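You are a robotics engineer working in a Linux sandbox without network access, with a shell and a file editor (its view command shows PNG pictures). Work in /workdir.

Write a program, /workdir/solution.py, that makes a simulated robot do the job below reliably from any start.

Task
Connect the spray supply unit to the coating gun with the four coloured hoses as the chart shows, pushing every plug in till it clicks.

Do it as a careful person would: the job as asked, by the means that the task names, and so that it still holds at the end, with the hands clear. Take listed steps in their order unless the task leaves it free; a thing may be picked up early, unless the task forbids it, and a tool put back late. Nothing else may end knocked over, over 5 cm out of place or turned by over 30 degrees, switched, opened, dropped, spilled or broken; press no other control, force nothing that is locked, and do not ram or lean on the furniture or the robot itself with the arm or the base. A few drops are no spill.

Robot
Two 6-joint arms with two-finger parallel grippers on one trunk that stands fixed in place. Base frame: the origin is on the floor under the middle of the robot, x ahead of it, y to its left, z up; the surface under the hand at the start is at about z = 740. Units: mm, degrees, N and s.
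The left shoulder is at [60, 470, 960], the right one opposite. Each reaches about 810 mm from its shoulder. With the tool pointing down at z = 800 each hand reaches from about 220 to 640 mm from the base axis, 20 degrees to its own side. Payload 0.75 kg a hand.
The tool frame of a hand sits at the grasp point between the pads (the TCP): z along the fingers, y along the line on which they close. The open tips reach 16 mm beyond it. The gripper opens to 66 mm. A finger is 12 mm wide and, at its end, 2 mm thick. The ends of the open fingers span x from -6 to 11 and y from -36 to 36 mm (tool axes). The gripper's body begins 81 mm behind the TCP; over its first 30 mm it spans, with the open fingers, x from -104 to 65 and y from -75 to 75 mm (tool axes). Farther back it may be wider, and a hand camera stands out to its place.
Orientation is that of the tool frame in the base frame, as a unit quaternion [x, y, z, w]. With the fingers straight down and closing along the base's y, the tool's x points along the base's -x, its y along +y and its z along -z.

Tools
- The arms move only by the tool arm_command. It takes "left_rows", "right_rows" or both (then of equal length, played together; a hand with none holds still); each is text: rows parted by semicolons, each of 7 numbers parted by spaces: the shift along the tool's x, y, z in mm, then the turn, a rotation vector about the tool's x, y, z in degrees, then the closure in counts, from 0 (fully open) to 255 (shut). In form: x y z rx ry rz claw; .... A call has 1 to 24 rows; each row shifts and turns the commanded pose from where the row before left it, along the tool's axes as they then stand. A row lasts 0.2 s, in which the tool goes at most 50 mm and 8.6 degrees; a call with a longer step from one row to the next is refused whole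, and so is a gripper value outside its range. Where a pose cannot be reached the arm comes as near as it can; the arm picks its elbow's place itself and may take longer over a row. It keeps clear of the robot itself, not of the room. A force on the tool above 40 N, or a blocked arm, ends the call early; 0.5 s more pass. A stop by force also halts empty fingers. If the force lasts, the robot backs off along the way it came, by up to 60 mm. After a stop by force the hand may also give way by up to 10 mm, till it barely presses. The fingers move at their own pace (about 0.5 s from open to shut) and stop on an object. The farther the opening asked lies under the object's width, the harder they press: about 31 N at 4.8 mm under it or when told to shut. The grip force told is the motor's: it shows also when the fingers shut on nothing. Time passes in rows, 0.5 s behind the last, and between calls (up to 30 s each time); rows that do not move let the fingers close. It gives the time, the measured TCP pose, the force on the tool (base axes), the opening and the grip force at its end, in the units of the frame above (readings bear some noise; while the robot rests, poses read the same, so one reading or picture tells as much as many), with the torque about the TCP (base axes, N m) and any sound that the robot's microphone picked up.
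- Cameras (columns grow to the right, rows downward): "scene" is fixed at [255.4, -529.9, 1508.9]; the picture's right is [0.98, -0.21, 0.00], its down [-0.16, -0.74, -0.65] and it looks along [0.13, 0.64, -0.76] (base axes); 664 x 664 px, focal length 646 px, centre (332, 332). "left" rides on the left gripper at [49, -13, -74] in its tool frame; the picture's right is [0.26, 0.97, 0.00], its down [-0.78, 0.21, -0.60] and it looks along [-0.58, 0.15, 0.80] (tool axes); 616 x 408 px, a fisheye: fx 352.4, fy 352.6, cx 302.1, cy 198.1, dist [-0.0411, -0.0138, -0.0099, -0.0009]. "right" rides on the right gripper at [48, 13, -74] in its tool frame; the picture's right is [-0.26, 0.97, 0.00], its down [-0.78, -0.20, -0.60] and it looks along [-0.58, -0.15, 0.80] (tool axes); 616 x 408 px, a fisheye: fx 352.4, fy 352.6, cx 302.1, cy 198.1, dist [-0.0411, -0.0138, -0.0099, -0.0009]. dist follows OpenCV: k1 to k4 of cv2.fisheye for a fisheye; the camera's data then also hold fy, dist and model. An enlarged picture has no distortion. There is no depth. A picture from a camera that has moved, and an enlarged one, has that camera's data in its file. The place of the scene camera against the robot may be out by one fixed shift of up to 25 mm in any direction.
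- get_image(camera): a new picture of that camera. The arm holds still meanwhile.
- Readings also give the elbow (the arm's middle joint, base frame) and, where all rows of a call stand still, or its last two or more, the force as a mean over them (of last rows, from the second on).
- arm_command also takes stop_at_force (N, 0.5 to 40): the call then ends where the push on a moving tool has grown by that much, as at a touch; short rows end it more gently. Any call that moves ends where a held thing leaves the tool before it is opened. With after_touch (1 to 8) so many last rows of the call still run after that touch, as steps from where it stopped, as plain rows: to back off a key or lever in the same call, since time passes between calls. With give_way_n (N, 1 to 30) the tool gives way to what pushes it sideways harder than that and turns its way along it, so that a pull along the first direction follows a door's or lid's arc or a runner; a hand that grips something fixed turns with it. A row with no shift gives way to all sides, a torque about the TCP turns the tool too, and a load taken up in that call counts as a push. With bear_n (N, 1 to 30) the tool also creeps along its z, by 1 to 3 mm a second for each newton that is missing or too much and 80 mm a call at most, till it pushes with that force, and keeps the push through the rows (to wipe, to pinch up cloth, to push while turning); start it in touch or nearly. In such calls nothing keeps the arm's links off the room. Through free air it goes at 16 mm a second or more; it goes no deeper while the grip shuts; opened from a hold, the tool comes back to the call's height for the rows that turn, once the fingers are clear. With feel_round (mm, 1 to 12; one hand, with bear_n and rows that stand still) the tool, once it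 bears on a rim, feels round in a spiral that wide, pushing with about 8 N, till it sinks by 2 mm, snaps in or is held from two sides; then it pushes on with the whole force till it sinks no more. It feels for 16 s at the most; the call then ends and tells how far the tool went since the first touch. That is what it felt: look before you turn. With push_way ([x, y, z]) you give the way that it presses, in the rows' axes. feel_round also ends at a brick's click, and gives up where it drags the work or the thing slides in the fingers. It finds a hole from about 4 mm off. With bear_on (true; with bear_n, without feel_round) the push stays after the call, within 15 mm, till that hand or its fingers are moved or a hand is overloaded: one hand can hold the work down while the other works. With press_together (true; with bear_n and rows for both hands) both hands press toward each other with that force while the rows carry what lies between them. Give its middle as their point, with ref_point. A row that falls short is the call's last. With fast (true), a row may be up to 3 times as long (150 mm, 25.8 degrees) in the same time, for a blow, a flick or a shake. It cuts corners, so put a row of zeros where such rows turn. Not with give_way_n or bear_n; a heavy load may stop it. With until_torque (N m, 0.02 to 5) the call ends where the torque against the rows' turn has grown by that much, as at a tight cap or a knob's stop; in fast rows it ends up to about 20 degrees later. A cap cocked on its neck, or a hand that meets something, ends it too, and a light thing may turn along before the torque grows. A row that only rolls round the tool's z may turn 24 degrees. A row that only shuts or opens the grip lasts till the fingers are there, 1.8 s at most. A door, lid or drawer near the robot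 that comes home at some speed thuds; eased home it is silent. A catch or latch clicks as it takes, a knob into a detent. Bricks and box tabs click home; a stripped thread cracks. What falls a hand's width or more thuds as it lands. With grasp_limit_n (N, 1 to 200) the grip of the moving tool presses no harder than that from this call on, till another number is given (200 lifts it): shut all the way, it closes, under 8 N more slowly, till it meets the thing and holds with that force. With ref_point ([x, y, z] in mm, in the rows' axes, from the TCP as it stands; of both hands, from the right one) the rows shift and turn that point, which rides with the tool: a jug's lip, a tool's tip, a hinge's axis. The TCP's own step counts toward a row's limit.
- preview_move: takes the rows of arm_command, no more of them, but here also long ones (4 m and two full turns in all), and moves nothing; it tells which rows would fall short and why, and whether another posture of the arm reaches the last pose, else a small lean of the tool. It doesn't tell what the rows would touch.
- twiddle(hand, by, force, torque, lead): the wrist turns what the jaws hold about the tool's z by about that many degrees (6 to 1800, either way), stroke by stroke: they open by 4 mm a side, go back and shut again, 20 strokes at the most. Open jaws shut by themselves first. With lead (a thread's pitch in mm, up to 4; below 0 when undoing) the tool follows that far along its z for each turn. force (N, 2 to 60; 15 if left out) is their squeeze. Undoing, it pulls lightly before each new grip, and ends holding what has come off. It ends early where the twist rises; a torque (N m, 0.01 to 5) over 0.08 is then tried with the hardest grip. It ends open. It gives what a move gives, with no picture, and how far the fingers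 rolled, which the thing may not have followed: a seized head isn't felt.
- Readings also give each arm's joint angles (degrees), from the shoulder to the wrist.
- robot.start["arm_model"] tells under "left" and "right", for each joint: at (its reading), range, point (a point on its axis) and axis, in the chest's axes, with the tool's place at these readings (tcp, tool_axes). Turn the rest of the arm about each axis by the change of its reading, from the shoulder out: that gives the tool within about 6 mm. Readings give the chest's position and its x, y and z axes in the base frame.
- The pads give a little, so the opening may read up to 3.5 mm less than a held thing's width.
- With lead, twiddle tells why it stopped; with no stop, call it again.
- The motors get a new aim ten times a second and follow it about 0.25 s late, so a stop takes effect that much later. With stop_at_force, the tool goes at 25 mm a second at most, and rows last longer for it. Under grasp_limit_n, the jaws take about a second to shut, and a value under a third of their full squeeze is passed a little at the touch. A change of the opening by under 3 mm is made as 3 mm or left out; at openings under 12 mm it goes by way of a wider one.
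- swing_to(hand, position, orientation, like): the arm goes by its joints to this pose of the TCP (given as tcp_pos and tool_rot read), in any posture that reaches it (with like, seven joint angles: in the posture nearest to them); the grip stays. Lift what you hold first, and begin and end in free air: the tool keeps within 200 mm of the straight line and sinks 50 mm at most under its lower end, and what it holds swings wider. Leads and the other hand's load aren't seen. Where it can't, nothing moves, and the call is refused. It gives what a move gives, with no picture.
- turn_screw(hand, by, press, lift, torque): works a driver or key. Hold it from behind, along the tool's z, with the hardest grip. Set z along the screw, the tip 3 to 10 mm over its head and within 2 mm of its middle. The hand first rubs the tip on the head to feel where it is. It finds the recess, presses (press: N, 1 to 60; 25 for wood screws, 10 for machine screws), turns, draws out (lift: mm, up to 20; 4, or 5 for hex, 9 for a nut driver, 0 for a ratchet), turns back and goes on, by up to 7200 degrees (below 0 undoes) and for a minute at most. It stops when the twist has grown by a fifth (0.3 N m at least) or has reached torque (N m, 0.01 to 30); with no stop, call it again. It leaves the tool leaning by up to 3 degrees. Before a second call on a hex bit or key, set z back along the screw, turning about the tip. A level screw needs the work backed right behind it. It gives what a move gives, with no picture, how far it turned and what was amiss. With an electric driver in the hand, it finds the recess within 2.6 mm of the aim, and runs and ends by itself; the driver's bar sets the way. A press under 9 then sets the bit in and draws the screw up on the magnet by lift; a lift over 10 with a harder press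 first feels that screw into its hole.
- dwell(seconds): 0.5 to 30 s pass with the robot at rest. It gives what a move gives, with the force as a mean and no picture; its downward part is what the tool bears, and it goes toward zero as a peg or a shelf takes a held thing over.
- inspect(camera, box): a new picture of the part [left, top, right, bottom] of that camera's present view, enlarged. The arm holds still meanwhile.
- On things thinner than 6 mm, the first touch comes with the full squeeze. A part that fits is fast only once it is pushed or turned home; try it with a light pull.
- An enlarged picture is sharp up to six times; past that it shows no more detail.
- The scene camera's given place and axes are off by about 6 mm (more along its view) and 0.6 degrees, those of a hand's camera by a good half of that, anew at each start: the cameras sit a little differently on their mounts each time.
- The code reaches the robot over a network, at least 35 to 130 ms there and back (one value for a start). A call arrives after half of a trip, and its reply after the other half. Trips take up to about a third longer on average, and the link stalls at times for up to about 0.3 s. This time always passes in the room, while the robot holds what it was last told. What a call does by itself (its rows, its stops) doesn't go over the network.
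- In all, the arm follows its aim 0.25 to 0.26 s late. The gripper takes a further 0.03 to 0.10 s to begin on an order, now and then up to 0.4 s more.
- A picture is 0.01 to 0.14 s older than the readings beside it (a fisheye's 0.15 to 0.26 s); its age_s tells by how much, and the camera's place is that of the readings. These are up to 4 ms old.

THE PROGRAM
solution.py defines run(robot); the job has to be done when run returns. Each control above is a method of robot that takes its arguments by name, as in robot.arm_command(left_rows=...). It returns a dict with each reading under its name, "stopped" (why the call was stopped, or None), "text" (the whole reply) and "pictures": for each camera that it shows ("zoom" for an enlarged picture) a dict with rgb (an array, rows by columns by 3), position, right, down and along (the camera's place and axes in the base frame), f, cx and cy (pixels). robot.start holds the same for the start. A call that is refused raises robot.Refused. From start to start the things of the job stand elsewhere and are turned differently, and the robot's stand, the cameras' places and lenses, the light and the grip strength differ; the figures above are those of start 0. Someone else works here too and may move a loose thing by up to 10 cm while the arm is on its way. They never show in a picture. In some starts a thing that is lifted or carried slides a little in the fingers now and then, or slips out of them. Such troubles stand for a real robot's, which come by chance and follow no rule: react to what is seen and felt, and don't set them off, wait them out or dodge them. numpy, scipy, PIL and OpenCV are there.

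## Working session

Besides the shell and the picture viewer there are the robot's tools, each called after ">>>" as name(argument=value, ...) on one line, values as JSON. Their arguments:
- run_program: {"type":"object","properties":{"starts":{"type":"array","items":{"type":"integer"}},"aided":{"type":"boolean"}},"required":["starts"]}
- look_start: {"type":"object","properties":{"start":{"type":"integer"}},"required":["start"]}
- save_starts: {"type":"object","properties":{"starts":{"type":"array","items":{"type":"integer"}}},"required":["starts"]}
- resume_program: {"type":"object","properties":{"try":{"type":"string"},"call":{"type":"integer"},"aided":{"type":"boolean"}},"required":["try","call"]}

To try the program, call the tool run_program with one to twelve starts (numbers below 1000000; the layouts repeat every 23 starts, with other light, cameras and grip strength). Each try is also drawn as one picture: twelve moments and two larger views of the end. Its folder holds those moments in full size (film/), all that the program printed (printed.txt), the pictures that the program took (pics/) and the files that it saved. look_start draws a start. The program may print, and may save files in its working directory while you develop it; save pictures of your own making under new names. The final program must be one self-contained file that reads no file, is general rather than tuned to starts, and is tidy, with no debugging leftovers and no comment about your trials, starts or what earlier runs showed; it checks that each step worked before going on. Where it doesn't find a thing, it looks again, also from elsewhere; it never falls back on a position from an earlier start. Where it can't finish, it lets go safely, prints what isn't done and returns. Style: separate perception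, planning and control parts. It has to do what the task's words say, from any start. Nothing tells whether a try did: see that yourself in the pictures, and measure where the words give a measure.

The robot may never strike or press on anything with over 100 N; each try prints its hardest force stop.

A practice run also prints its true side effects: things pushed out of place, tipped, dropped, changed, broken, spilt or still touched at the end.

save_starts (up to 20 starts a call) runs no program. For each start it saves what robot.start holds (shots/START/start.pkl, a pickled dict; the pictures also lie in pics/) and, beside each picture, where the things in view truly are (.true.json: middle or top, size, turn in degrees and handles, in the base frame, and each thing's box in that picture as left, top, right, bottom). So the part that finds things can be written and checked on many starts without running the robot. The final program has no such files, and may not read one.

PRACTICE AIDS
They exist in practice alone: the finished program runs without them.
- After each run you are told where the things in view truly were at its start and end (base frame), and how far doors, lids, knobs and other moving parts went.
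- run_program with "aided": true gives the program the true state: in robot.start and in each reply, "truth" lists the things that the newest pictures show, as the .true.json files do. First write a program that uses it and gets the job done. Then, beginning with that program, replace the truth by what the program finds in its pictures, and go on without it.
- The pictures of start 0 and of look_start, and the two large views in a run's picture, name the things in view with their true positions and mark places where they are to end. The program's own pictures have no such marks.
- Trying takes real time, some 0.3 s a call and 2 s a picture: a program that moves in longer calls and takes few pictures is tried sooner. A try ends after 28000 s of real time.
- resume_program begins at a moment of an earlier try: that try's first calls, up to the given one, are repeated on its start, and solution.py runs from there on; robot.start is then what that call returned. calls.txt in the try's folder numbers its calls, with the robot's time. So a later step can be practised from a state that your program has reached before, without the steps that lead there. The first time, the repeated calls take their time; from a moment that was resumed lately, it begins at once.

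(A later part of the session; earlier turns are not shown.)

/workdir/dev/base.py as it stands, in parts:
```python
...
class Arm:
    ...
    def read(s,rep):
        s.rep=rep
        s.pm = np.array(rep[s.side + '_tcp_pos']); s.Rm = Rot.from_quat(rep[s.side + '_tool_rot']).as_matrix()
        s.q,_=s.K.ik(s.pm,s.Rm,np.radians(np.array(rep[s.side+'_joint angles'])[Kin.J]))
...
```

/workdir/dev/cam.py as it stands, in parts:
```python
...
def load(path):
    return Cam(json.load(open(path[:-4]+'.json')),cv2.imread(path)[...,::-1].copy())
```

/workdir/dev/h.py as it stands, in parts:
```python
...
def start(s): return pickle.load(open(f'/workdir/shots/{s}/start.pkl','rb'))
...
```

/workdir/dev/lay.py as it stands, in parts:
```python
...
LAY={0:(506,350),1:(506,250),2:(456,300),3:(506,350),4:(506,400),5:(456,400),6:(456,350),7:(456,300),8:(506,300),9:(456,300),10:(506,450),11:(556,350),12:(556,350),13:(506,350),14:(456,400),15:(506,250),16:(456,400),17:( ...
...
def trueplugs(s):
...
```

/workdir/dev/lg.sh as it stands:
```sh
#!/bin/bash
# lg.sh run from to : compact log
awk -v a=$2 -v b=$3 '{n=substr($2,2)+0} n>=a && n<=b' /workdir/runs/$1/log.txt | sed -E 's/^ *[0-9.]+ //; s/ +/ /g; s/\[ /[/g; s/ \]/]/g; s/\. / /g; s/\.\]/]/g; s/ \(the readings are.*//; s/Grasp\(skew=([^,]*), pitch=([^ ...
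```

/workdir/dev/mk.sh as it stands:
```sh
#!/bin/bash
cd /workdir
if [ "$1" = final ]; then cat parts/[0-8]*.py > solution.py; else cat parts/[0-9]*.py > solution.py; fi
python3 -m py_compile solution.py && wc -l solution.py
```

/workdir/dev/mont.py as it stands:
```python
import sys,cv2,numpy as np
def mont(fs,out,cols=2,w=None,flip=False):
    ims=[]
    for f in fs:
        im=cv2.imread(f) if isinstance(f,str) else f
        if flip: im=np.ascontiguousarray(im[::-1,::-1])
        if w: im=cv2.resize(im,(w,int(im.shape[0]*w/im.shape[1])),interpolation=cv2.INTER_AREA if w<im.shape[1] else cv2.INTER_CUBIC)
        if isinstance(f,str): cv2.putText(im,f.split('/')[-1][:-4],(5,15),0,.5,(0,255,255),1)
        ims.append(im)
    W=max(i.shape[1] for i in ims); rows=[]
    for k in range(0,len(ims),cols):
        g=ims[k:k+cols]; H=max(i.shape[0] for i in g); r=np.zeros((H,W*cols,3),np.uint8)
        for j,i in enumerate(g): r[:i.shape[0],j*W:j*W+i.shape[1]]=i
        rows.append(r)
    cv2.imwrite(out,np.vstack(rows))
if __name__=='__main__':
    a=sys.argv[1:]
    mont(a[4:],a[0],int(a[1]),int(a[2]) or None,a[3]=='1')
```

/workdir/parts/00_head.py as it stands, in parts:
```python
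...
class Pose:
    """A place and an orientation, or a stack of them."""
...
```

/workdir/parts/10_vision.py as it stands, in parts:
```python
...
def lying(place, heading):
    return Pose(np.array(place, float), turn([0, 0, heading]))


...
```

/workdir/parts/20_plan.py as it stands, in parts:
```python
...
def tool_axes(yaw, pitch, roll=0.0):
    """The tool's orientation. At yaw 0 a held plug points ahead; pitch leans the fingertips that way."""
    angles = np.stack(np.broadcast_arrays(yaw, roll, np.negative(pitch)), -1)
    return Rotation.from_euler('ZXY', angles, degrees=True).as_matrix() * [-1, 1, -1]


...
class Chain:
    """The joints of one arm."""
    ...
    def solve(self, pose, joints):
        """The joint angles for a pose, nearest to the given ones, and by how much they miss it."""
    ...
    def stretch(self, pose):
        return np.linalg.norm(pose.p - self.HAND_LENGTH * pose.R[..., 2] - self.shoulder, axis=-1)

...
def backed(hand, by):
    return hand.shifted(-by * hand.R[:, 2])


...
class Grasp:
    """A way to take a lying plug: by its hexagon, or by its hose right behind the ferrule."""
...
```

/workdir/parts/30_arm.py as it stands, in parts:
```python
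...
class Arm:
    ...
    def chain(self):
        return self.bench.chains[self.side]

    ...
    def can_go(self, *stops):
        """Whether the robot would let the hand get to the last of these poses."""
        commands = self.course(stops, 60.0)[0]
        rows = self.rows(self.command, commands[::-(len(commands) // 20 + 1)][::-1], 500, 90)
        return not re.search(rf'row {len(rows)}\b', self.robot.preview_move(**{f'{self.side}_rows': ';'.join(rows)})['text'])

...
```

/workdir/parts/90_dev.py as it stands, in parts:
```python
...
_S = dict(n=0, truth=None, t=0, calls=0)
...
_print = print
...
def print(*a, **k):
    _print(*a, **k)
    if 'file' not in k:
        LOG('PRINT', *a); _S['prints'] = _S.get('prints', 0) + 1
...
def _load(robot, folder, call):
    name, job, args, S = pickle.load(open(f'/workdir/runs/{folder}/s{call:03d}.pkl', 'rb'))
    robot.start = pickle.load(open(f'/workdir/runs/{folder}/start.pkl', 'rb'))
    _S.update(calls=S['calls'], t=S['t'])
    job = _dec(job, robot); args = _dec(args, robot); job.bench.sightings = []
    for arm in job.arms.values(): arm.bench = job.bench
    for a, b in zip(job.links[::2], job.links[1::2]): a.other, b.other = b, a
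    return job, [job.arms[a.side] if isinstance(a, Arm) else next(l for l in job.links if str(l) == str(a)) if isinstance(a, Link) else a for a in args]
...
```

View /workdir/runs/027_start49/film.png

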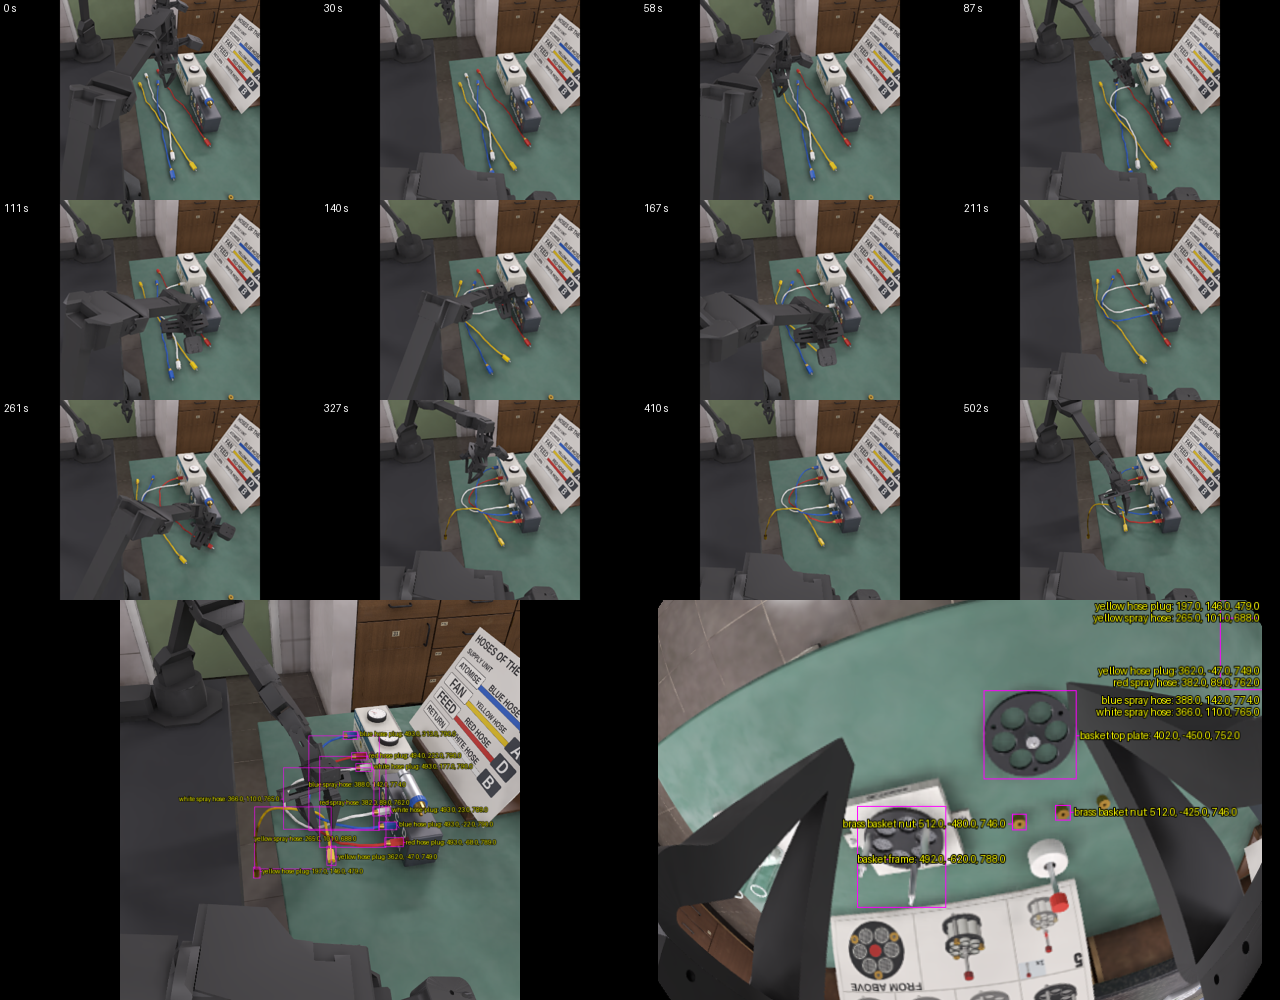

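```bash
cd /workdir/dev && cat > free.py <<'E'
import sys,pickle,glob,re,numpy as np
from lay import LAY,trueplugs
rows=[]
for r in sys.argv[1:]:
    s=int(r.split('start')[1]); X,Y=LAY[s%23]
    L=open(r+'/log.txt').read().split('\n')
    con=[(int(l.split('#')[1].split()[0]),l.split()[3],l.split()[10]) for l in L if ' CONNECT ' in l]
    snaps=[int(l.split('#')[1].split()[0]) for l in L if 'heard: snap' in l or "'snap'" in l]
    T={}
    for f in glob.glob(r+'/v*.pkl'):
        T[int(f[-7:-4])]=pickle.load(open(f,'rb'))[0].get('_truth') or []
    seen=set(); P0={}
    for c,p in trueplugs(s%23): P0[c,'supply' if p.p[1]>100 else 'gun']=p.p-[X,Y,740]
    for k,(n,c,u) in enumerate(con):
        if c in seen: continue
        end=con[k+1][0] if k+1<len(con) else 999
        if not any(n<m<=end for m in snaps): continue
        seen.add(c); o='gun' if u=='supply' else 'supply'
        got=None
        for m in sorted(T):
            if m<=end: continue
            q=[np.array(t['centre'])-[X,Y,740] for t in T[m] if t['name']==c+' hose plug' and t['centre'][2]<760]
            if q: got=(m-end,q[0]); break
        if got and (c,u) in P0 and (c,o) in P0:
            rows.append((P0[c,o][0],'%s L%-2d %-6s %-6s #%d first %5d %5d  far %5d %5d -> %5d %5d z%d (after %d calls)'%(r.split('/')[-1][:3],s%23,c,u,len(seen),*P0[c,u][:2],*P0[c,o][:2],*got[1],got[0])))
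for x,t in sorted(rows):
    if x<-135: print(t)
E
python3 free.py ../runs/022_* ../runs/023_* ../runs/027_* 2>&1 | tail -70
```

```text
022 L6  yellow supply #3 first  -229     0  far  -227  -514 ->  -243  -471 z9 (after 2 calls)
022 L13 yellow supply #4 first  -217    37  far  -224  -476 ->  -238  -471 z9 (after 2 calls)
023 L13 yellow supply #3 first  -217    37  far  -224  -476 ->  -249  -468 z9 (after 2 calls)
023 L22 yellow supply #3 first  -208    48  far  -223  -465 ->  -319   -82 z-249 (after 2 calls)
022 L18 yellow supply #3 first  -208    28  far  -222  -486 ->  -229  -475 z9 (after 2 calls)
027 L7  yellow gun    #1 first  -198  -512  far  -222     1 ->  -243    83 z9 (after 3 calls)
027 L12 yellow supply #1 first  -205    -4  far  -217  -517 ->  -230  -475 z9 (after 3 calls)
027 L15 yellow gun    #2 first  -158  -558  far  -215   -47 ->  -244    68 z9 (after 3 calls)
027 L1  yellow gun    #1 first  -205  -456  far  -212    57 ->  -215   106 z9 (after 3 calls)
027 L5  yellow gun    #1 first  -220  -523  far  -212    -9 ->  -224   102 z9 (after 4 calls)
022 L0  yellow supply #2 first  -204    -5  far  -210  -519 ->  -227  -477 z9 (after 2 calls)
022 L2  yellow supply #3 first  -195   -35  far  -210  -548 ->  -223  -476 z9 (after 2 calls)
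023 L0  yellow supply #1 first  -204    -5  far  -210  -519 ->  -228  -477 z9 (after 3 calls)
027 L22 yellow gun    #1 first  -223  -465  far  -208    48 ->  -205   112 z9 (after 3 calls)
027 L9  yellow supply #1 first  -220   -44  far  -208  -557 ->  -227  -479 z9 (after 3 calls)
022 L11 yellow supply #4 first  -225   -24  far  -202  -537 ->  -222  -476 z9 (after 2 calls)
023 L19 yellow supply #4 first  -220    85  far  -200  -428 ->  -232  -472 z9 (after 3 calls)
027 L4  yellow gun    #1 first  -210  -511  far  -200     2 ->  -193    85 z9 (after 2 calls)
022 L7  yellow supply #4 first  -222     1  far  -198  -512 ->  -213  -479 z9 (after 2 calls)
023 L7  yellow supply #3 first  -222     1  far  -198  -512 ->  -216  -481 z9 (after 2 calls)
027 L2  yellow gun    #2 first  -210  -548  far  -195   -35 ->  -208    84 z9 (after 3 calls)
022 L10 yellow supply #2 first  -219  -110  far  -185  -622 ->  -220  -475 z9 (after 2 calls)
022 L6  white  supply #4 first  -191    65  far  -181  -449 ->  -174  -542 z9 (after 9 calls)
022 L2  white  supply #4 first  -161    95  far  -174  -419 ->  -162  -532 z9 (after 2 calls)
022 L13 white  supply #3 first   -51   102  far  -172  -397 ->  -178  -533 z9 (after 2 calls)
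023 L13 white  supply #4 first   -51   102  far  -172  -397 ->  -312   -86 z-238 (after 3 calls)
022 L20 yellow supply #3 first  -194   -31  far  -167  -545 ->  -191  -481 z9 (after 2 calls)
022 L10 white  supply #4 first  -218    72  far  -165  -439 ->  -153  -524 z7 (after 2 calls)
022 L3  blue   supply #1 first  -121   -95  far  -162  -606 ->  -169  -459 z9 (after 2 calls)
027 L2  white  gun    #1 first  -174  -419  far  -161    95 ->  -164    90 z9 (after 2 calls)
022 L18 white  supply #4 first  -170    65  far  -160  -448 ->  -152  -533 z9 (after 2 calls)
023 L19 white  supply #2 first   -58    56  far  -159  -447 ->  -172  -534 z9 (after 4 calls)
027 L19 white  supply #1 first   -58    56  far  -159  -447 ->  -171  -532 z9 (after 5 calls)
022 L21 yellow supply #3 first  -209   -77  far  -157  -588 ->  -188  -482 z9 (after 2 calls)
022 L11 white  supply #2 first   -91    52  far  -156  -457 ->  -155  -539 z9 (after 2 calls)
022 L14 yellow supply #1 first  -201  -103  far  -154  -614 ->  -195  -482 z9 (after 2 calls)
027 L9  white  gun    #2 first  -179  -461  far  -148    52 ->  -147    89 z9 (after 3 calls)
022 L14 white  supply #3 first  -177   -18  far  -147  -531 ->  -142  -576 z9 (after 2 calls)
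023 L12 white  supply #1 first  -152   -13  far  -147  -526 ->  -155  -578 z9 (after 4 calls)
027 L12 white  supply #2 first  -152   -13  far  -147  -526 ->  -151  -542 z9 (after 3 calls)
022 L3  white  supply #4 first  -172   -22  far  -145  -533 ->  -155  -563 z9 (after 2 calls)
027 L3  white  supply #1 first  -172   -22  far  -145  -533 ->  -132  -574 z9 (after 4 calls)
027 L1  white  supply #2 first  -163    -2  far  -143  -515 ->  -137  -578 z9 (after 3 calls)
022 L7  white  supply #3 first  -165     1  far  -140  -512 ->  -131  -564 z9 (after 2 calls)
023 L7  white  supply #2 first  -165     1  far  -140  -512 ->  -131  -562 z9 (after 2 calls)
027 L7  white  supply #2 first  -165     1  far  -140  -512 ->  -134  -578 z9 (after 3 calls)
```

```bash
cd /workdir && grep -n -E "CONNECT|PRINT|plan " runs/027_start51/log.txt | sed -E 's/Grasp\(skew=([^,]*), pitch=([^,]*), roll=([^,]*), along=([^,]*), opening=([^)]*)\)/G(\1,\2,\3,\4,\5)/' | cut -c1-150 | tail -26; W=200 dev/lg.sh 027_start51 140 175 | grep -v "found v" | cut -c1-200 | head -40
```

```text
157:156.9 #103   plan left G(20,30,10,-3,28) cost 8.1 True 0
174:163.4 #120   plan left G(0,15,18,-7,28) cost 8.7 True 0
200:196.2 #141 CONNECT red hose to socket 4 of the gun unit 1
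201:196.2 #142   plan left G(0,22,0,-3,28) cost 0.7 True 0
205:201.4 #146   plan left G(0,30,0,-3,28) cost 0.7 True 2
228:231.1 #164 CONNECT red hose to socket 3 of the supply unit 1
231:235.7 #167   plan left G(0,-15,-38,-31,15) cost 9.8 False 0
235:239.6 #171   plan left G(0,-15,-38,-31,15) cost 7.9 False 136
242:253.2 #178 PRINT red hose to socket 3 of the supply unit: the left arm did not get to its place
243:253.2 #178 CONNECT red hose to socket 3 of the supply unit 2
244:253.2 #179   plan left G(0,-15,-38,-31,15) cost 7.9 False 0
248:258.4 #183   plan left G(0,-15,-38,-31,15) cost 8.0 False 94
255:272.4 #190 PRINT red hose to socket 3 of the supply unit: the left arm did not get to its place
256:272.4 #190 CONNECT red hose to socket 3 of the supply unit 3
257:272.4 #191   plan left G(0,-15,-38,-31,15) cost 8.0 False 0
261:277.7 #195   plan left G(0,-15,-38,-31,15) cost 8.0 False 109
269:292.2 #203 PRINT red hose to socket 3 of the supply unit: the left arm did not get to its place
270:292.2 #203 CONNECT red hose to socket 3 of the supply unit 4
273:296.4 #206   plan left G(180,-15,38,-31,15) cost 10.0 False 0
277:301.9 #210   plan left G(0,-15,-38,-31,15) cost 9.2 False 91
286:318.5 #218 PRINT red hose to socket 3 of the supply unit: the plug is not where it was expected
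287:318.5 #218 CONNECT red hose to socket 3 of the supply unit 5
290:322.7 #221   plan left G(180,-15,38,-31,15) cost 10.4 False 0
294:327.9 #225   plan left G(0,-15,-38,-31,15) cost 9.4 False 80
301:343.7 #232 PRINT red hose to socket 3 of the supply unit: the left arm did not get to its place
302:343.7 #232 CONNECT red hose to socket 3 of the supply unit 6
#140 l grip 26 25.8
#141 l move [416.1 312 876.1] [0 17.1 4.9] err [2.7 -2.3 1.3] [0.2 -0.4 -0.1] F [0 1.2 -10.5] open 25.8
#141 CONNECT red hose to socket 4 of the gun unit 1
#142 plan left G(0,22,0,-3,28) cost 0.7 True 0
#143 l move [320.7 32.8 842.1] [-90 -10 0] err [4.2 1.3 -6.3] [0.8 -1.4 0.6] F [-11 20.8 0.6] open 65.8
#145 fit_plug v145 red [338.7 -18.2 753.1] head -106.3 tilt 2.4 moved [-0.5 2.3 4.6] inhand [-67.2 12.9 71.8] pitch -13.1 sup 0.83 match 0.95 TRUE [338.0, -21.0, 748.0] yaw 258.0 tilt 92 ERR [0.7 2.8 
#146 plan left G(0,30,0,-3,28) cost 0.7 True 2
#146 spot (array([316.2, -78.2, 748.5]), np.float64(-89.99999999999999))
#147 l move [345 3.5 794.8] [-106.3 30 0] err [4.1 3.6 -1.4] [0.6 -1 0.3] F [-8.7 11.8 5.9] open 27.8
#148 fit_plug v148 red [340 -17 751.6] head -106.3 tilt 2.2 moved [1.3 1.2 -1.5] inhand [-1.7 -1.3 49.2] pitch 27.0 sup 0.90 match 0.80 TRUE [338.0, -21.0, 748.0] yaw 258.0 tilt 92 ERR [2 4 3.6]
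#149 l move [343.8 -3.9 777.8] [-106.3 30 0] err [-1.2 -0 -0.9] [0.1 -0.4 -0.1] F [-6.8 8.4 5.7] open 27.8
#150 l move [341.3 -12.6 762.2] [-106.3 30 0] err [0.9 1.3 -2.4] [0.4 0.3 1] F [-9.8 12.6 6.1] open 27.8
#151 l move [341.3 -12.6 762.2] [-106.3 30 0] err [-0.7 0 -2.3] [0.4 -0.3 0] F [-1.4 1.8 -6.5] open 27.8
#152 l move [341.3 -12.6 762.2] [-106.3 30 0] err [1.7 0.8 -1] [-0.1 -0.2 0] F [7.5 -10.8 -8.9] open 27.8
#153 l grip 0 15.7
#154 l move [350.1 14.7 809.2] [-106.3 30 0] err [0.7 -0.1 -1.4] [0.2 0.4 0.5] F [8.5 -12.7 -8.9] open 15.7
#155 fit_plug v155 red [347.9 8.9 797.4] head -106.5 tilt 1.3 moved [-0.3 -1.6 -0.2] inhand [-0.1 0.2 12.3] pitch 28.6 sup 0.77 match 0.63 TRUE [346.0, 6.0, 795.0] yaw 256.0 tilt 92 ERR [1.9 2.9 2.4]
#156 l move [399 -19.9 800.3] [0.1 30.5 -15] err [-0.1 -0.1 -0.8] [1 0.1 0.1] F [-8.9 14.2 4.9] open 15.9
#157 fit_plug v157 red [405.2 -22.9 789.5] head -0.5 tilt 2.0 moved [-0.1 -0.1 -0.1] inhand [0 0.1 12.3] pitch 28.7 sup 0.76 match 0.85 TRUE [406.0, -25.0, 787.0] yaw 2.0 tilt 92 ERR [-0.8 2.1 2.5]
#157 fit_ring v157 [454.5 -17.4 792.1] guess [461.2 -17.5 788.5] sup 0.78
#158 l move [409.4 -14.8 802] [0.7 30.4 -15.3] err [-2.1 1.8 -5.2] [0.6 0.4 -0.1] F [10 -19.2 -8.1] open 15.9
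#159 fit_plug v159 red [413.3 -15.5 786.9] head 0.0 tilt 1.5 moved [-0 0 0] inhand [0 0.1 12.2] pitch 28.7 sup 0.78 match 0.86 TRUE [415.0, -17.0, 784.0] yaw 2.0 tilt 92 ERR [-1.7 1.5 2.9]
#159 PUSH socket [454.2 -16.9 792.3] sup 0.74 vs bench [-7 0.6 1.8] roll -15 grip [-5.8 -0.1 10.8] [1.1 28.7 -0.6]
#160 l move [422.2 -14.3 802.2] [0.6 30.5 -15.3] err [-1.3 2.4 0.8] [0.6 0.3 0.2] F [-9.2 17 3.5] open 15.9
#161 l move [430.7 -14.3 802.2] [0.6 30.5 -15.3] err [-3.1 0 -0.3] [0.3 0.3 -0.2] F [-11.9 14.6 5.8] open 15.9
#162 ['heard: snap'] None
#162 l push 17 off [-0.9 0.1 -0.6] [-0.4 -0.3 -0.3] dq [-1 -1 5 -5 -9 3] F [8.7 -17.3 -1.7] ['snap'] 
#163 l grip 26 25.8
#164 l move [400.1 1.9 859.5] [0.3 30.9 -15.6] err [1.4 -2.4 1.5] [-0.4 -0.3 0.2] F [10.2 -15.7 -7.6] open 25.8
#164 CONNECT red hose to socket 3 of the supply unit 1
#165 l move [269.5 489.4 967.1] [0 -18 0] err [3.2 3.8 7.6] [-0.8 -0.7 0.5] F [-10.7 -2.6 -4.6] open 65.8
#167 plan left G(0,-15,-38,-31,15) cost 9.8 False 0
#168 l move [399.2 384.4 842.2] [0 -10 0] err [-4.8 0.8 -0.7] [-0.1 0.2 0.5] F [-11.3 2.9 2.5] open 65.8
#170 fit_plug v170 red [448.9 405.9 752.6] head 71.1 tilt -2.2 moved [-2.2 -0.6 4] inhand [-69.4 20.5 77.9] pitch -1.3 sup 0.84 match 0.90 TRUE [449.0, 404.0, 748.0] yaw 75.0 tilt 88 ERR [-0.1 1.9 4.6
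#171 plan left G(0,-15,-38,-31,15) cost 7.9 False 136
#172 l move [269.5 363.8 967.1] [0 -18 0] err [6.6 -2.2 11.6] [-0.4 -1.9 0.6] F [12.1 -4.6 -0.4] open 65.8
#173 spot (array([312.9, 385.9, 748.5]), np.float64(71.06111142840084))
#175 l relax [394.9 407 777.7] [9.7 0.7 -10.4]
```

```bash
cd /workdir && W=170 dev/lg.sh 027_start51 175 178; cd dev; python3 mont.py ../tmp/a.jpg 3 616 1 ../runs/027_start51/v169.jpg ../runs/027_start51/v170.jpg ../runs/027_start51/v176.jpg ../runs/027_start50/v245.jpg ../runs/027_start50/v251.jpg ../runs/027_start55/v235.jpg ../runs/027_start61/v311.jpg ../runs/027_start61/v317.jpg ../runs/027_start47/v271.jpg 2>&1 | tail -1; ls ../runs/027_start51/v17*
```

```text
#175 l relax [394.9 407 777.7] [9.7 0.7 -10.4]
#176 l grip 15 14.8
#178 l relax [351.4 442.7 835.1] [11.7 3.6 -8.2]
#178 l move [366.3 435.9 834.8] [71.2 -15.1 -32.3] err [-14.8 6.7 0.3] [1.2 3.3 0.9] F [11.7 3.6 -8.2] open 14.8
#178 PRINT red hose to socket 3 of the supply unit: the left arm did not get to its place
#178 CONNECT red hose to socket 3 of the supply unit 2
TypeError: 'NoneType' object is not subscriptable
../runs/027_start51/v170.jpg
../runs/027_start51/v170.pkl
../runs/027_start51/v173.jpg
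../runs/027_start51/v173.pkl
```

View /workdir/tmp/a.jpg

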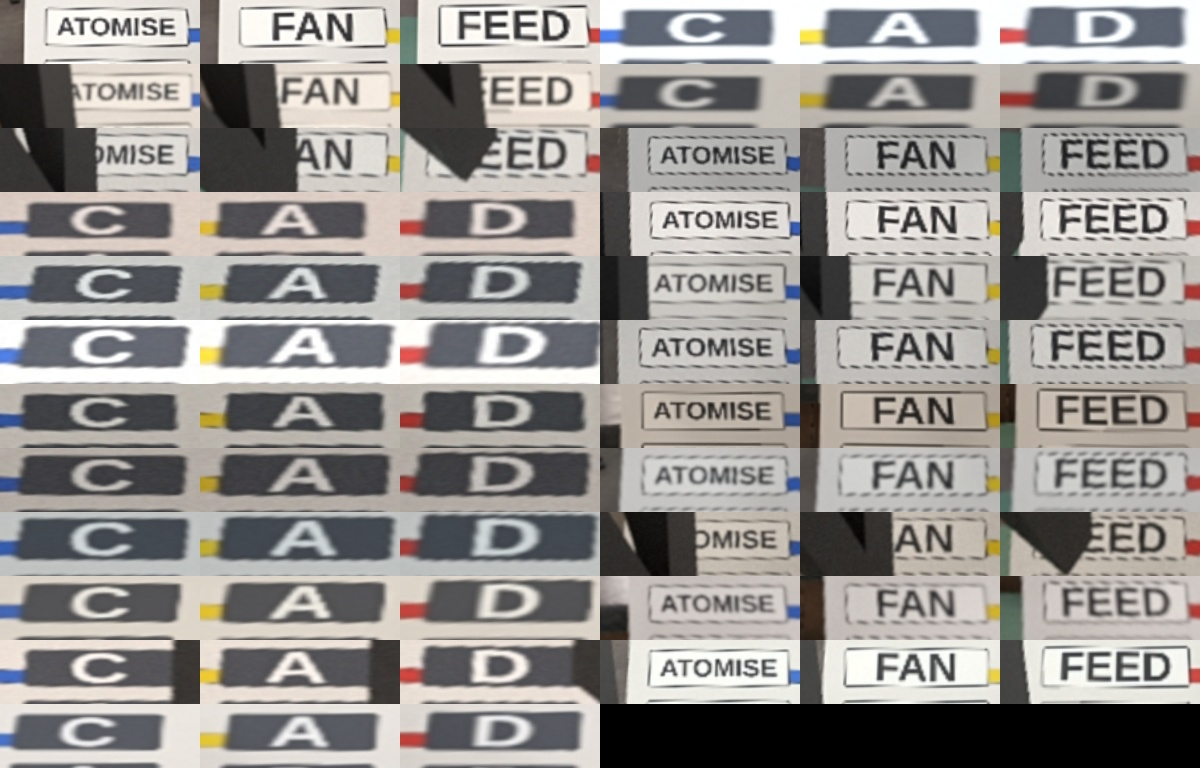

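```bash
cd /workdir/dev; python3 mont.py ../tmp/a.jpg 3 616 1 ../runs/027_start51/v173.jpg ../runs/027_start50/v245.jpg ../runs/027_start50/v251.jpg ../runs/027_start55/v235.jpg ../runs/027_start55/v241.jpg ../runs/027_start61/v311.jpg ../runs/027_start61/v317.jpg ../runs/027_start47/v271.jpg ../runs/027_start47/v277.jpg 2>&1 | tail -1; awk '$1>=172 && $1<=178' ../runs/027_start51/raw.txt | cut -d' ' -f1-15; sed -n '174,178p' ../runs/027_start51/calls.txt | cut -c1-300; python3 -c "
from h import *
c=Chain(start(5),'left'); print(c.limits)"
```

```text
172 0 0 21.082 -9.751 118.489 7.413 86.893 19.819 1.209 1.373 1.130 -0.528 -2.361 -0.256
174 0 0 -4.647 19.597 140.276 105.098 29.354 -38.199 1.676 4.299 -2.203 3.806 -0.601 -4.255
175 0 0 -4.631 19.594 141.123 101.605 27.899 -34.740 1.113 2.337 -1.423 2.864 -0.619 -3.410
176 0 0 -4.659 19.570 141.183 101.644 27.915 -34.814 1.141 2.361 -1.483 2.825 -0.635 -3.336
177 0 0 -12.843 2.339 146.441 70.394 31.606 -7.678 1.531 2.769 -0.599 3.586 -1.943 -4.305
178 0 0 -13.224 1.577 146.735 66.159 31.591 -3.291 1.509 3.096 -0.870 3.606 -2.059 -4.339
174 248.6 s arm_command
175 249.6 s arm_command
176 250.8 s arm_command
177 252.2 s arm_command
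178 253.2 s arm_command
[[-175.  175.]
 [-104.   70.]
 [   2.  178.]
 [-175.  175.]
 [   7.  126.]
 [-175.  175.]]
```

View /workdir/tmp/a.jpg

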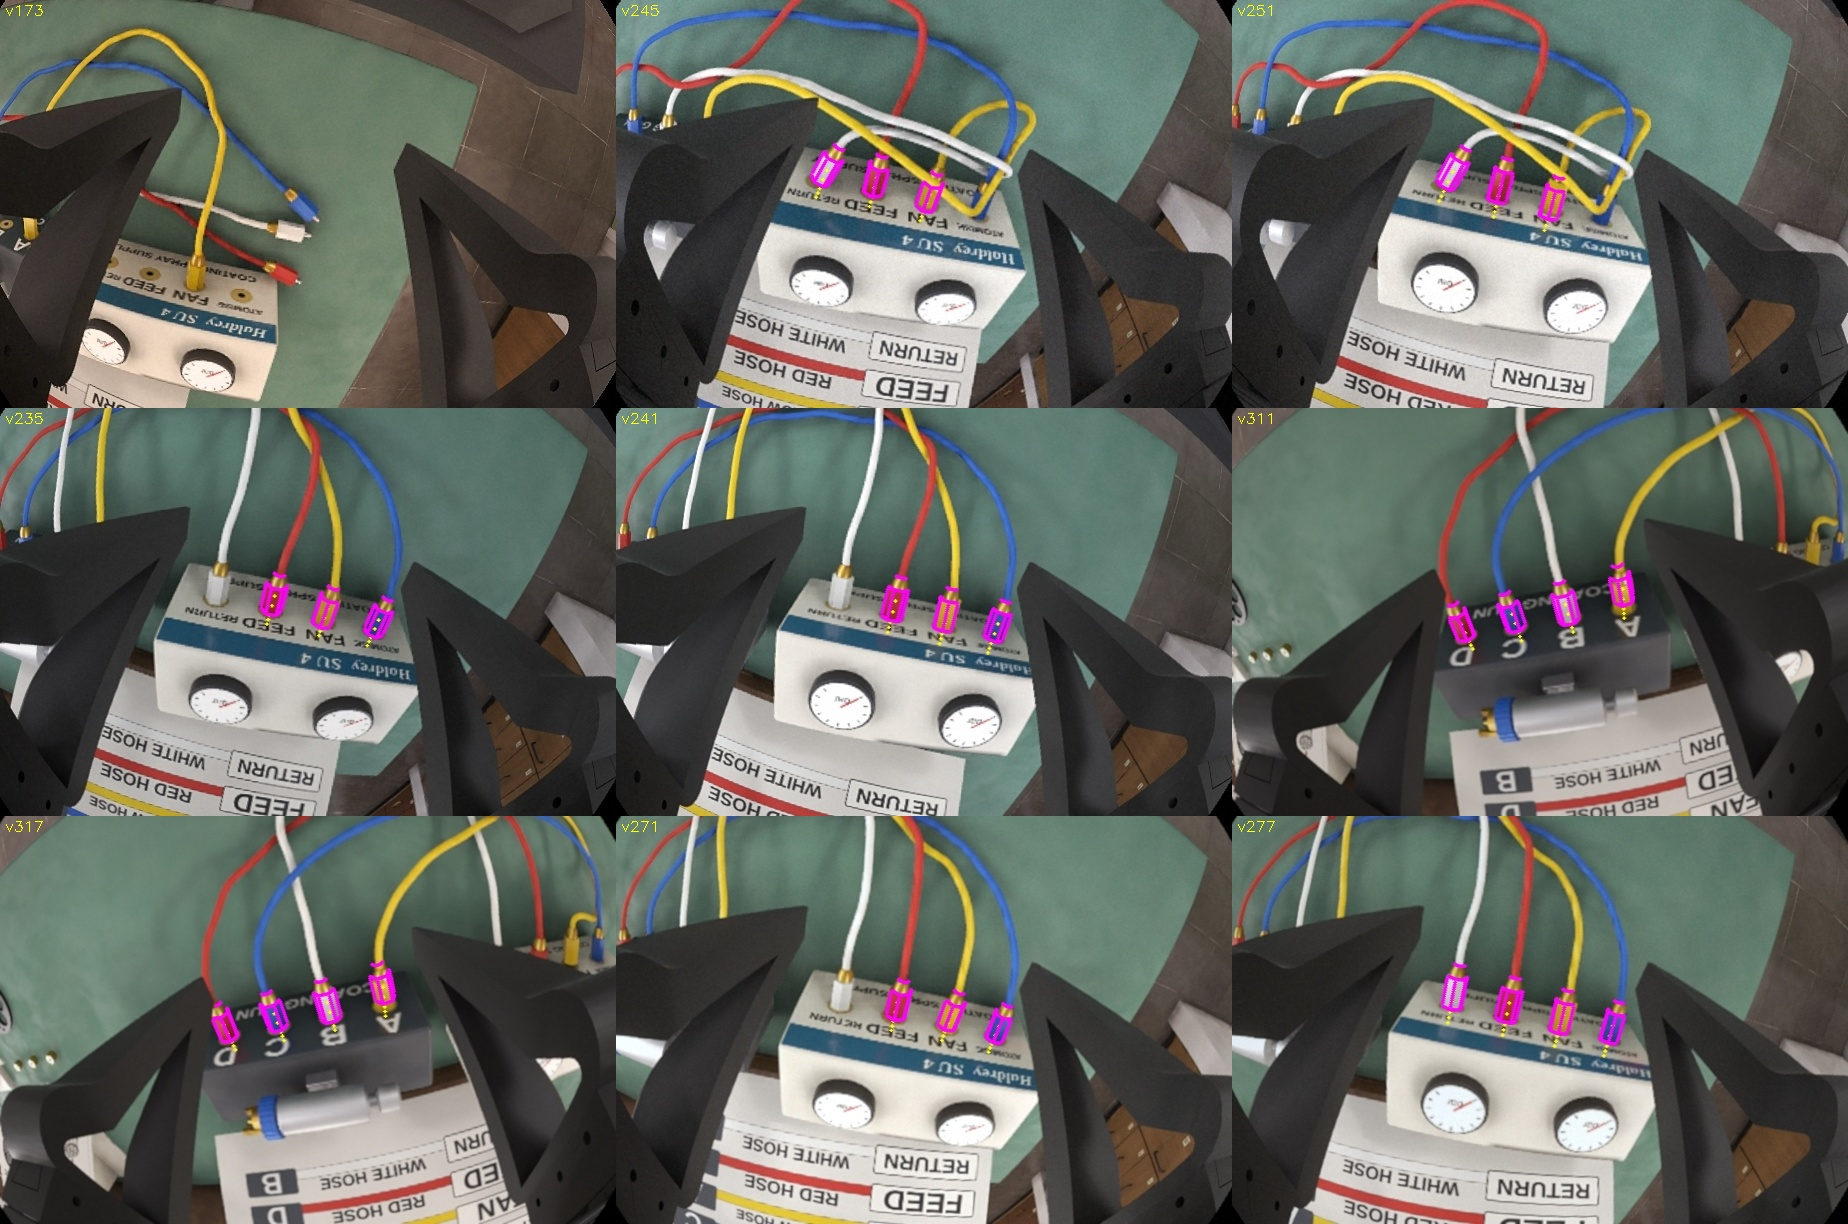

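```bash
cd /workdir && for s in 50 61; do echo == $s; grep -E "CONNECT|PRINT|plan |heard" runs/027_start$s/log.txt | sed -E 's/^ *[0-9.]+ //; s/ +/ /g; s/Grasp\(skew=([^,]*), pitch=([^,]*), roll=([^,]*), along=([^,]*), opening=([^)]*)\)/G(\1,\2,\3,\4,\5)/; s/ hose to socket / /; s/of the //; s/stopped in row.*//' | cut -c1-100 | grep -v "plan.*True 0$" | head -36; done; grep -h -o "heard: [a-z, ]*" runs/027*/log.txt | sort | uniq -c; ls runs/027_start51/s1[5-7]*
cat > parts/95_exp.py <<'E'
def experiment(robot):
    job, (link,) = _load(robot, '027_start51', 164)
    arm = job.arms['left']
    plug = lying([448.9, 405.9, 752.6], 71.1)
    for g in (Grasp(0,-15,-38,-31,15), Grasp(0,0,-38,-31,15), Grasp(0,15,-38,-31,15), Grasp(0,-15,-30,-31,15), Grasp(0,-15,-20,-31,15)):
        for b in (70, 36, 0):
            h = backed(plug @ g.hand, b)
            ok = arm.can_go(h)
            _print(g.pitch, g.roll, b, ok, 'stretch %.0f' % arm.chain.stretch(h), arm.chain.solve(h, arm.joints)[0], _S['text'][:330] if not ok else '')
    for p in ([269.5, 363.8, 967.1], [269.5, 489.4, 967.1], [300, 400, 967.]):
        h = Pose(np.array(p), tool_axes(0, -18)); ok = arm.can_go(h)
        _print(p, ok, 'stretch %.0f' % arm.chain.stretch(h), _S['text'][:330] if not ok else '')
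E
dev/mk.sh
```

```text
== 50
#33 CONNECT yellow 1 gun unit 1
#38 plan left G(0,30,0,-3,28) cost 0.7 True 567
#52 ['heard: snap'] 
#54 CONNECT yellow 2 supply unit 1
#75 ['heard: snap'] 
#77 CONNECT red 3 supply unit 1
#82 plan left G(0,22,0,-3,28) cost 0.0 True 407
#96 ['heard: snap'] 
#98 CONNECT white 2 gun unit 1
#103 plan left G(10,38,0,-3,28) cost 2.5 True 149
#117 ['heard: snap'] 
#119 CONNECT red 4 gun unit 1
#142 ['heard: snap'] 
#144 CONNECT white 4 supply unit 1
#166 ['heard: snap'] 
#168 CONNECT blue 3 gun unit 1
#168 plan right G(0,-15,0,0,26) cost 0.8 False 0
#173 plan right G(0,0,15,0,26) cost 1.4 False 0
#187 CONNECT blue 3 gun unit 2
#208 ['heard: snap'] 
#210 CONNECT blue 1 supply unit 1
#220 plan left G(0,22,0,-7,28) cost 0.7 True 330
#241 ['heard: snap'] 
#251 PRINT blue 1 supply unit: the plug is no longer home
#253 CONNECT blue 1 supply unit 2
#278 PRINT blue 1 supply unit: the plug is no longer where it was seen
#278 CONNECT blue 1 supply unit 3
#283 PRINT blue 1 supply unit: the plug is no longer where it was seen
#283 CONNECT blue 1 supply unit 4
#288 PRINT blue 1 supply unit: the plug is no longer where it was seen
#288 CONNECT blue 1 supply unit 5
#293 PRINT blue 1 supply unit: the plug is no longer where it was seen
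#293 CONNECT blue 1 supply unit 6
== 61
#37 CONNECT white 4 supply unit 1
#42 plan left G(0,30,0,-3,28) cost 0.3 True 133
#57 ['heard: snap'] 
#59 CONNECT white 2 gun unit 1
#67 plan right G(0,22,0,-3,28) cost 0.1 True 113
#81 ['heard: snap'] 
#83 CONNECT yellow 1 gun unit 1
#103 ['heard: snap'] 
#105 CONNECT yellow 2 supply unit 1
#131 ['heard: snap'] None
#133 CONNECT red 4 gun unit 1
#138 plan right G(0,15,10,-3,28) cost 1.7 True 44
#154 ['heard: snap'] 
#156 CONNECT red 3 supply unit 1
#160 plan left G(180,-15,38,-31,15) cost 12.8 False 0
#164 plan left G(180,-15,38,-31,15) cost 13.5 False 0
#179 CONNECT red 3 supply unit 2
#185 plan left G(0,22,0,-3,28) cost 0.0 True 49
#199 ['heard: snap'] 
#201 CONNECT blue 1 supply unit 1
#202 plan left G(0,15,-20,-31,15) cost 6.7 False 0
#206 plan left G(0,22,-10,-7,22) cost 5.2 True 381
#241 PRINT blue 1 supply unit: the plug has moved too far in the fingers
#241 CONNECT blue 1 supply unit 2
#246 PRINT blue 1 supply unit: the plug is no longer where it was seen
#246 CONNECT blue 3 gun unit 1
#265 ['heard: snap'] 
#267 CONNECT blue 1 supply unit 3
#275 plan left G(-10,22,0,-7,28) cost 2.4 True 161
#280 ['heard: thud'] 
#282 PRINT blue 1 supply unit: the fingers are 9 mm apart, so they do not hold the plug
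#282 CONNECT blue 1 supply unit 4
#289 plan left G(0,15,0,-7,28) cost 1.0 True 184
#304 ['heard: snap'] 
#317 PRINT yellow 1 gun unit: the plug is no longer home
#317 CONNECT yellow 1 gun unit 2
      1 heard: pop
     81 heard: snap
      1 heard: thud
      1 heard: thud, thud
      1 heard: thud, thud, thud
runs/027_start51/s159.pkl
runs/027_start51/s164.pkl
runs/027_start51/s178.pkl
1793 solution.py
```

>>> resume_program(try="027_start51", call=164, aided=true)

```text
start 51: the program ran to its end; ended at 233 s after 18 calls; force stops 5, the hardest at 40 N; side effects: none; picture: runs/028_start51/film.png
truly, at the start (base frame, mm): blue spray hose middle [334.0, 65.0, 744.0]; blue hose plug middle [355.0, 321.0, 747.0], turned -1.0 degrees; blue hose plug middle [289.0, -187.0, 747.0], turned 167.0 degrees; yellow spray hose middle [240.0, 134.0, 744.0]; yellow hose plug middle [244.0, 391.0, 747.0], turned -1.0 degrees; yellow hose plug middle [236.0, -123.0, 747.0], turned 179.0 degrees; red spray hose middle [410.0, 226.0, 747.0]; red hose plug middle [446.0, 480.0, 748.0], turned 1.0 degrees; red hose plug middle [338.0, -21.0, 748.0], turned 168.0 degrees; white spray hose middle [412.0, 143.0, 744.0]; white hose plug middle [399.0, 399.0, 747.0], turned 3.0 degrees; white hose plug middle [426.0, -113.0, 747.0], turned -177.0 degrees
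truly, at the end (base frame, mm): blue spray hose middle [316.0, 182.0, 758.0]; blue hose plug middle [370.0, 405.0, 749.0], turned -32.0 degrees; blue hose plug middle [443.0, 27.0, 791.0], turned -91.0 degrees; yellow spray hose middle [317.0, 224.0, 766.0]; yellow hose plug middle [443.0, 318.0, 790.0], turned -90.0 degrees; yellow hose plug middle [443.0, 120.0, 790.0], turned -91.0 degrees; red spray hose middle [380.0, 166.0, 758.0]; red hose plug middle [449.0, 404.0, 748.0], turned -15.0 degrees; red hose plug middle [444.0, -19.0, 790.0], turned -90.0 degrees; white spray hose middle [411.0, 143.0, 744.0]; white hose plug middle [399.0, 399.0, 749.0], turned 0.0 degrees; white hose plug middle [426.0, -113.0, 747.0], turned -177.0 degrees; basket top plate middle [352.0, -400.0, 752.0], turned -90.0 degrees; basket frame middle [442.0, -570.0, 788.0], turned -90.0 degrees; hose chart middle [694.0, 102.0, 885.0], turned -99.0 degrees; glass basket tube middle [372.0, -723.0, 787.0], turned -90.0 degrees
-15 -38 70 True stretch 248 [ -7.8  13.3 142.6 -81.  -29.8 145.8] 
-15 -38 36 True stretch 264 [ -4.2  20.5 139.3 -70.5 -29.4 137.6] 
-15 -38 0 True stretch 284 [ -0.7  27.7 135.1 -61.8 -29.6 131.2] 
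0 -38 70 True stretch 220 [  8.4   8.4 148.4 -23.6 -15.5 104.6] 
0 -38 36 True stretch 241 [  9.3  17.  144.2 -17.2 -19.4  98.7] 
0 -38 0 True stretch 266 [ 10.1  25.3 139.  -13.7 -22.3  95.8] 
15 -38 70 True stretch 224 [  27.2   10.2  147.8 -123.6   25.1  223.1] 
15 -38 36 True stretch 243 [  24.5   18.3  143.7 -134.1   27.   231.8] 
15 -38 0 True stretch 267 [  22.    26.2  138.7 -141.2   28.6  237.1] 
-15 -30 70 True stretch 278 [  -5.    12.   136.4 -107.6  -26.6  177.1] 
-15 -30 36 True stretch 289 [ -2.1  18.9 134.1 -96.5 -24.2 167.6] 
-15 -30 0 True stretch 304 [  0.7  26.1 130.8 -85.3 -22.9 158.1] 
-15 -20 70 True stretch 320 [ -1.9  13.5 127.4  43.2  33.3  30.9] 
-15 -20 36 True stretch 324 [  0.3  19.6 126.4  49.6  28.9  25.6] 
-15 -20 0 True stretch 333 [  2.4  26.2 124.4  57.5  25.2  18.7] 
[269.5, 363.8, 967.1] True stretch 352 
[269.5, 489.4, 967.1] True stretch 336 
[300, 400, 967.0] True stretch 367 
real 6 s from 17:35:19, sim 231 s, 182 calls {'preview_move': array([18. ,  5.8])}
```

```bash
cd /workdir && python3 - <<'E'
import numpy as np
np.set_printoptions(suppress=True,precision=2,linewidth=200)
D=np.loadtxt('runs/027_start51/raw.txt')
K=np.array([2.8,2.8,2.8,1.5,2.4,2.8])
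for r in D[(D[:,0]>=156)&(D[:,0]<=180)]:
    print(int(r[0]),int(r[1]),int(r[2]),r[3:9].round(0),r[9:15]-r[15:21]/K)
import glob
for f in sorted(glob.glob('runs/027_*/raw.txt')):
    D=np.loadtxt(f); D=D[D[:,2]==0]
    for s in (0,1):
        R=D[D[:,1]==s]; res=R[:,9:15]-R[:,15:21]/K; m=np.median(res,0)
        bad=R[np.abs(res-m).max(1)>1.0,0].astype(int)
        print(f[9:16],s,m,1.48*np.median(np.abs(res-m),0),bad[:12])
E
grep -n "pop" runs/027*/log.txt | cut -c1-200
```

```text
156 0 0 [ 62.  45.  77. -35.  37.  90.] [ 0.59  2.49 -2.87 -0.28 -2.85  0.14]
158 0 0 [ 60.  45.  78. -35.  35.  90.] [-0.28 -0.42  0.37  0.22  0.01 -0.24]
160 0 0 [ 59.  46.  76. -33.  36.  87.] [ 0.81  2.66 -3.36 -0.43 -2.41  0.09]
161 0 0 [ 58.  47.  74. -32.  36.  85.] [ 0.02  2.95 -3.42 -0.7  -2.74  0.35]
162 0 0 [ 58.  47.  74. -32.  35.  85.] [-0.22  2.24  0.01  0.7   0.91 -0.14]
163 0 0 [ 58.  47.  74. -33.  35.  86.] [ 0.55  1.63 -1.67  0.73 -0.28 -0.59]
164 0 0 [ 60.  36.  83. -33.  38.  88.] [ 0.2  -0.67  0.61  0.6   0.15 -0.38]
165 0 0 [ -6. -13. 123.   0.  88.  -6.] [ 1.61  2.95 -1.55 -0.99 -2.71  1.  ]
168 0 0 [ 13.  18. 112.   4.  61.  11.] [ 1.22  2.96 -3.45 -0.61 -2.72  0.42]
172 0 0 [ 21. -10. 118.   7.  87.  20.] [ 1.32  1.42  2.59 -0.51 -1.13 -0.23]
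174 0 0 [ -5.  20. 140. 105.  29. -38.] [ 1.51  4.59 -3.14  4.21 -0.92 -4.23]
175 0 0 [ -5.  20. 141. 102.  28. -35.] [ 1.4   1.78 -0.49  2.47 -0.38 -3.43]
176 0 0 [ -5.  20. 141. 102.  28. -35.] [ 1.35  1.71 -0.77  2.52 -0.4  -3.36]
177 0 0 [-13.   2. 146.  70.  32.  -8.] [ 1.86  2.29  0.36  3.24 -1.13 -4.32]
178 0 0 [-13.   2. 147.  66.  32.  -3.] [ 1.95  2.77  0.3   3.22 -1.42 -4.35]
180 0 0 [ 13.  17. 111.   4.  61.  11.] [ 1.11  3.25 -3.37 -0.83 -1.97 -0.  ]
start46 0 [-0.25  0.2  -0.73 -0.13 -0.27  0.07] [0.44 1.07 2.18 1.21 0.88 0.71] [ 4  6  8 10 13 15 18 36 39 95 97 98]
start46 1 [-0.06  0.2   0.04 -0.01  0.21 -0.01] [0.49 2.25 2.33 0.65 1.09 0.54] [ 1 19 21 23 25 27 30 33 35 40 44 46]
start47 0 [ 0.01  0.39 -0.9  -0.17 -0.26  0.21] [0.37 1.05 2.63 0.55 1.15 0.38] [ 2  4  6  8 10 16 40 42 65 69 71 72]
start47 1 [ 0.03  0.48 -0.29 -0.59 -0.13  0.28] [0.38 1.73 2.17 0.69 1.06 0.52] [ 1 17 19 21 23 25 28 31 34 37 39 43]
start48 0 [-0.05  0.36 -0.53  0.23  0.02 -0.26] [0.35 1.36 2.34 0.58 0.92 0.76] [ 2  4  6  8 10 13 16 34 37 41 43 44]
start48 1 [ 0.05  0.26 -1.39 -0.43 -0.25  0.35] [0.42 1.53 2.59 0.98 1.3  0.56] [ 1 17 19 21 23 25 28 31 33 87 92 94]
start49 0 [-0.03  0.31 -1.59  0.17 -0.2  -0.06] [0.3  0.74 1.91 0.95 0.97 0.47] [ 2  4 10 13 16 41 45 47 48 49 50 52]
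start49 1 [-0.09  0.14  0.94 -0.27  0.15  0.02] [0.47 1.07 2.45 0.86 1.39 0.54] [ 1 17 19 21 23 25 28 31 33 35 37 63]
start50 0 [-0.02  0.52 -1.78 -0.19 -0.25  0.24] [0.34 0.9  1.63 1.02 1.06 0.61] [ 2  4  8 10 13 16 35 39 41 42 43 44]
start50 1 [-0.19  0.25 -1.6  -0.6  -0.28  0.16] [0.42 0.82 2.59 0.63 1.45 0.39] [  1  17  19  21  23  26  29  31 124 128 130 131]
start51 0 [ 0.82  2.34 -1.   -0.04 -1.08 -0.02] [0.91 1.33 2.03 1.99 0.86 1.56] [ 2  4  6  8 10 13 16 32 35 39 41 42]
start51 1 [-0.1   0.08 -0.31 -0.33  0.04 -0.08] [0.49 1.02 2.52 0.31 1.47 0.34] [ 1 17 19 21 23 26 29 31 64 68 70 71]
start53 0 [ 0.    0.32 -0.94 -0.57 -0.05  0.34] [0.45 0.91 2.34 0.47 0.91 0.6 ] [ 2  4  6  8 10 13 16 36 59 63 65 66]
start53 1 [-0.28  0.42 -0.75 -0.24 -0.29 -0.  ] [0.42 1.69 2.7  0.52 1.02 0.33] [ 1 17 19 21 23 25 28 31 33 37 41 43]
start55 0 [-0.06  0.14  0.4  -0.34 -0.18  0.13] [0.37 1.12 2.25 0.65 0.84 0.46] [ 2  4  6  8 10 13 16 34 37 41 43 44]
start55 1 [-0.09 -0.01 -1.3   0.13 -0.11 -0.  ] [0.42 1.22 2.47 0.66 1.04 0.61] [ 1 17 19 21 23 25 28 31 33 60 63 69]
start58 0 [ 0.    0.08 -0.85 -0.2  -0.38  0.4 ] [0.33 1.13 2.19 0.93 1.24 0.73] [ 2  4  6  8 10 13 15 17 19 21 40 43]
start58 1 [-0.14 -0.1  -0.99 -0.6  -0.26  0.28] [0.59 1.9  2.34 0.72 1.25 0.49] [  1  22  25  27  29  31  34  37  39  64  66 113]
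start61 0 [ 0.01  0.66  0.17 -0.31 -0.03  0.36] [0.46 1.32 1.84 0.77 0.96 0.48] [ 2  4  6  8 10 13 15 36 39 43 46 47]
start61 1 [ 0.05  0.03 -0.88 -0.28 -0.21  0.15] [0.35 1.5  2.5  0.52 1.08 0.34] [ 1 19 21 23 25 27 30 33 35 64 68 70]
start65 0 [ 0.09  0.13 -1.42 -0.13 -0.21  0.22] [0.44 0.9  2.2  0.81 1.36 0.56] [ 2  4  6  8 10 13 15 17 21 24 45 49]
start65 1 [ 0.47 -0.26  0.09 -0.43 -0.26  0.54] [0.53 0.96 2.34 0.9  1.56 0.56] [ 1 18 20 25 27 29 31 33 36 39 41 94]
start68 0 [ 0.23  0.32 -0.67 -0.25 -0.39  0.27] [0.45 1.06 2.26 0.93 0.96 0.89] [ 2  4  6  8 10 13 16 34 36 39 43 45]
start68 1 [-0.09 -0.11  0.24 -0.53 -0.11  0.25] [0.41 1.71 2.39 0.54 1.62 0.49] [  1  17  19  21  23  25  28  31  33 110 114 116]
runs/027_start61/log.txt:488:525.7 #335     ['heard: pop'] None
runs/027_start61/log.txt:489:525.7 #335   r push -2 off [ -31.4 -244.1   -3.3] [ -0.9 -10.1  -0.8] dq [-1.  6.  0.  2. -1. -1.] F [ 1.8  1.  -3.7] ['snap', 'pop'] 
```

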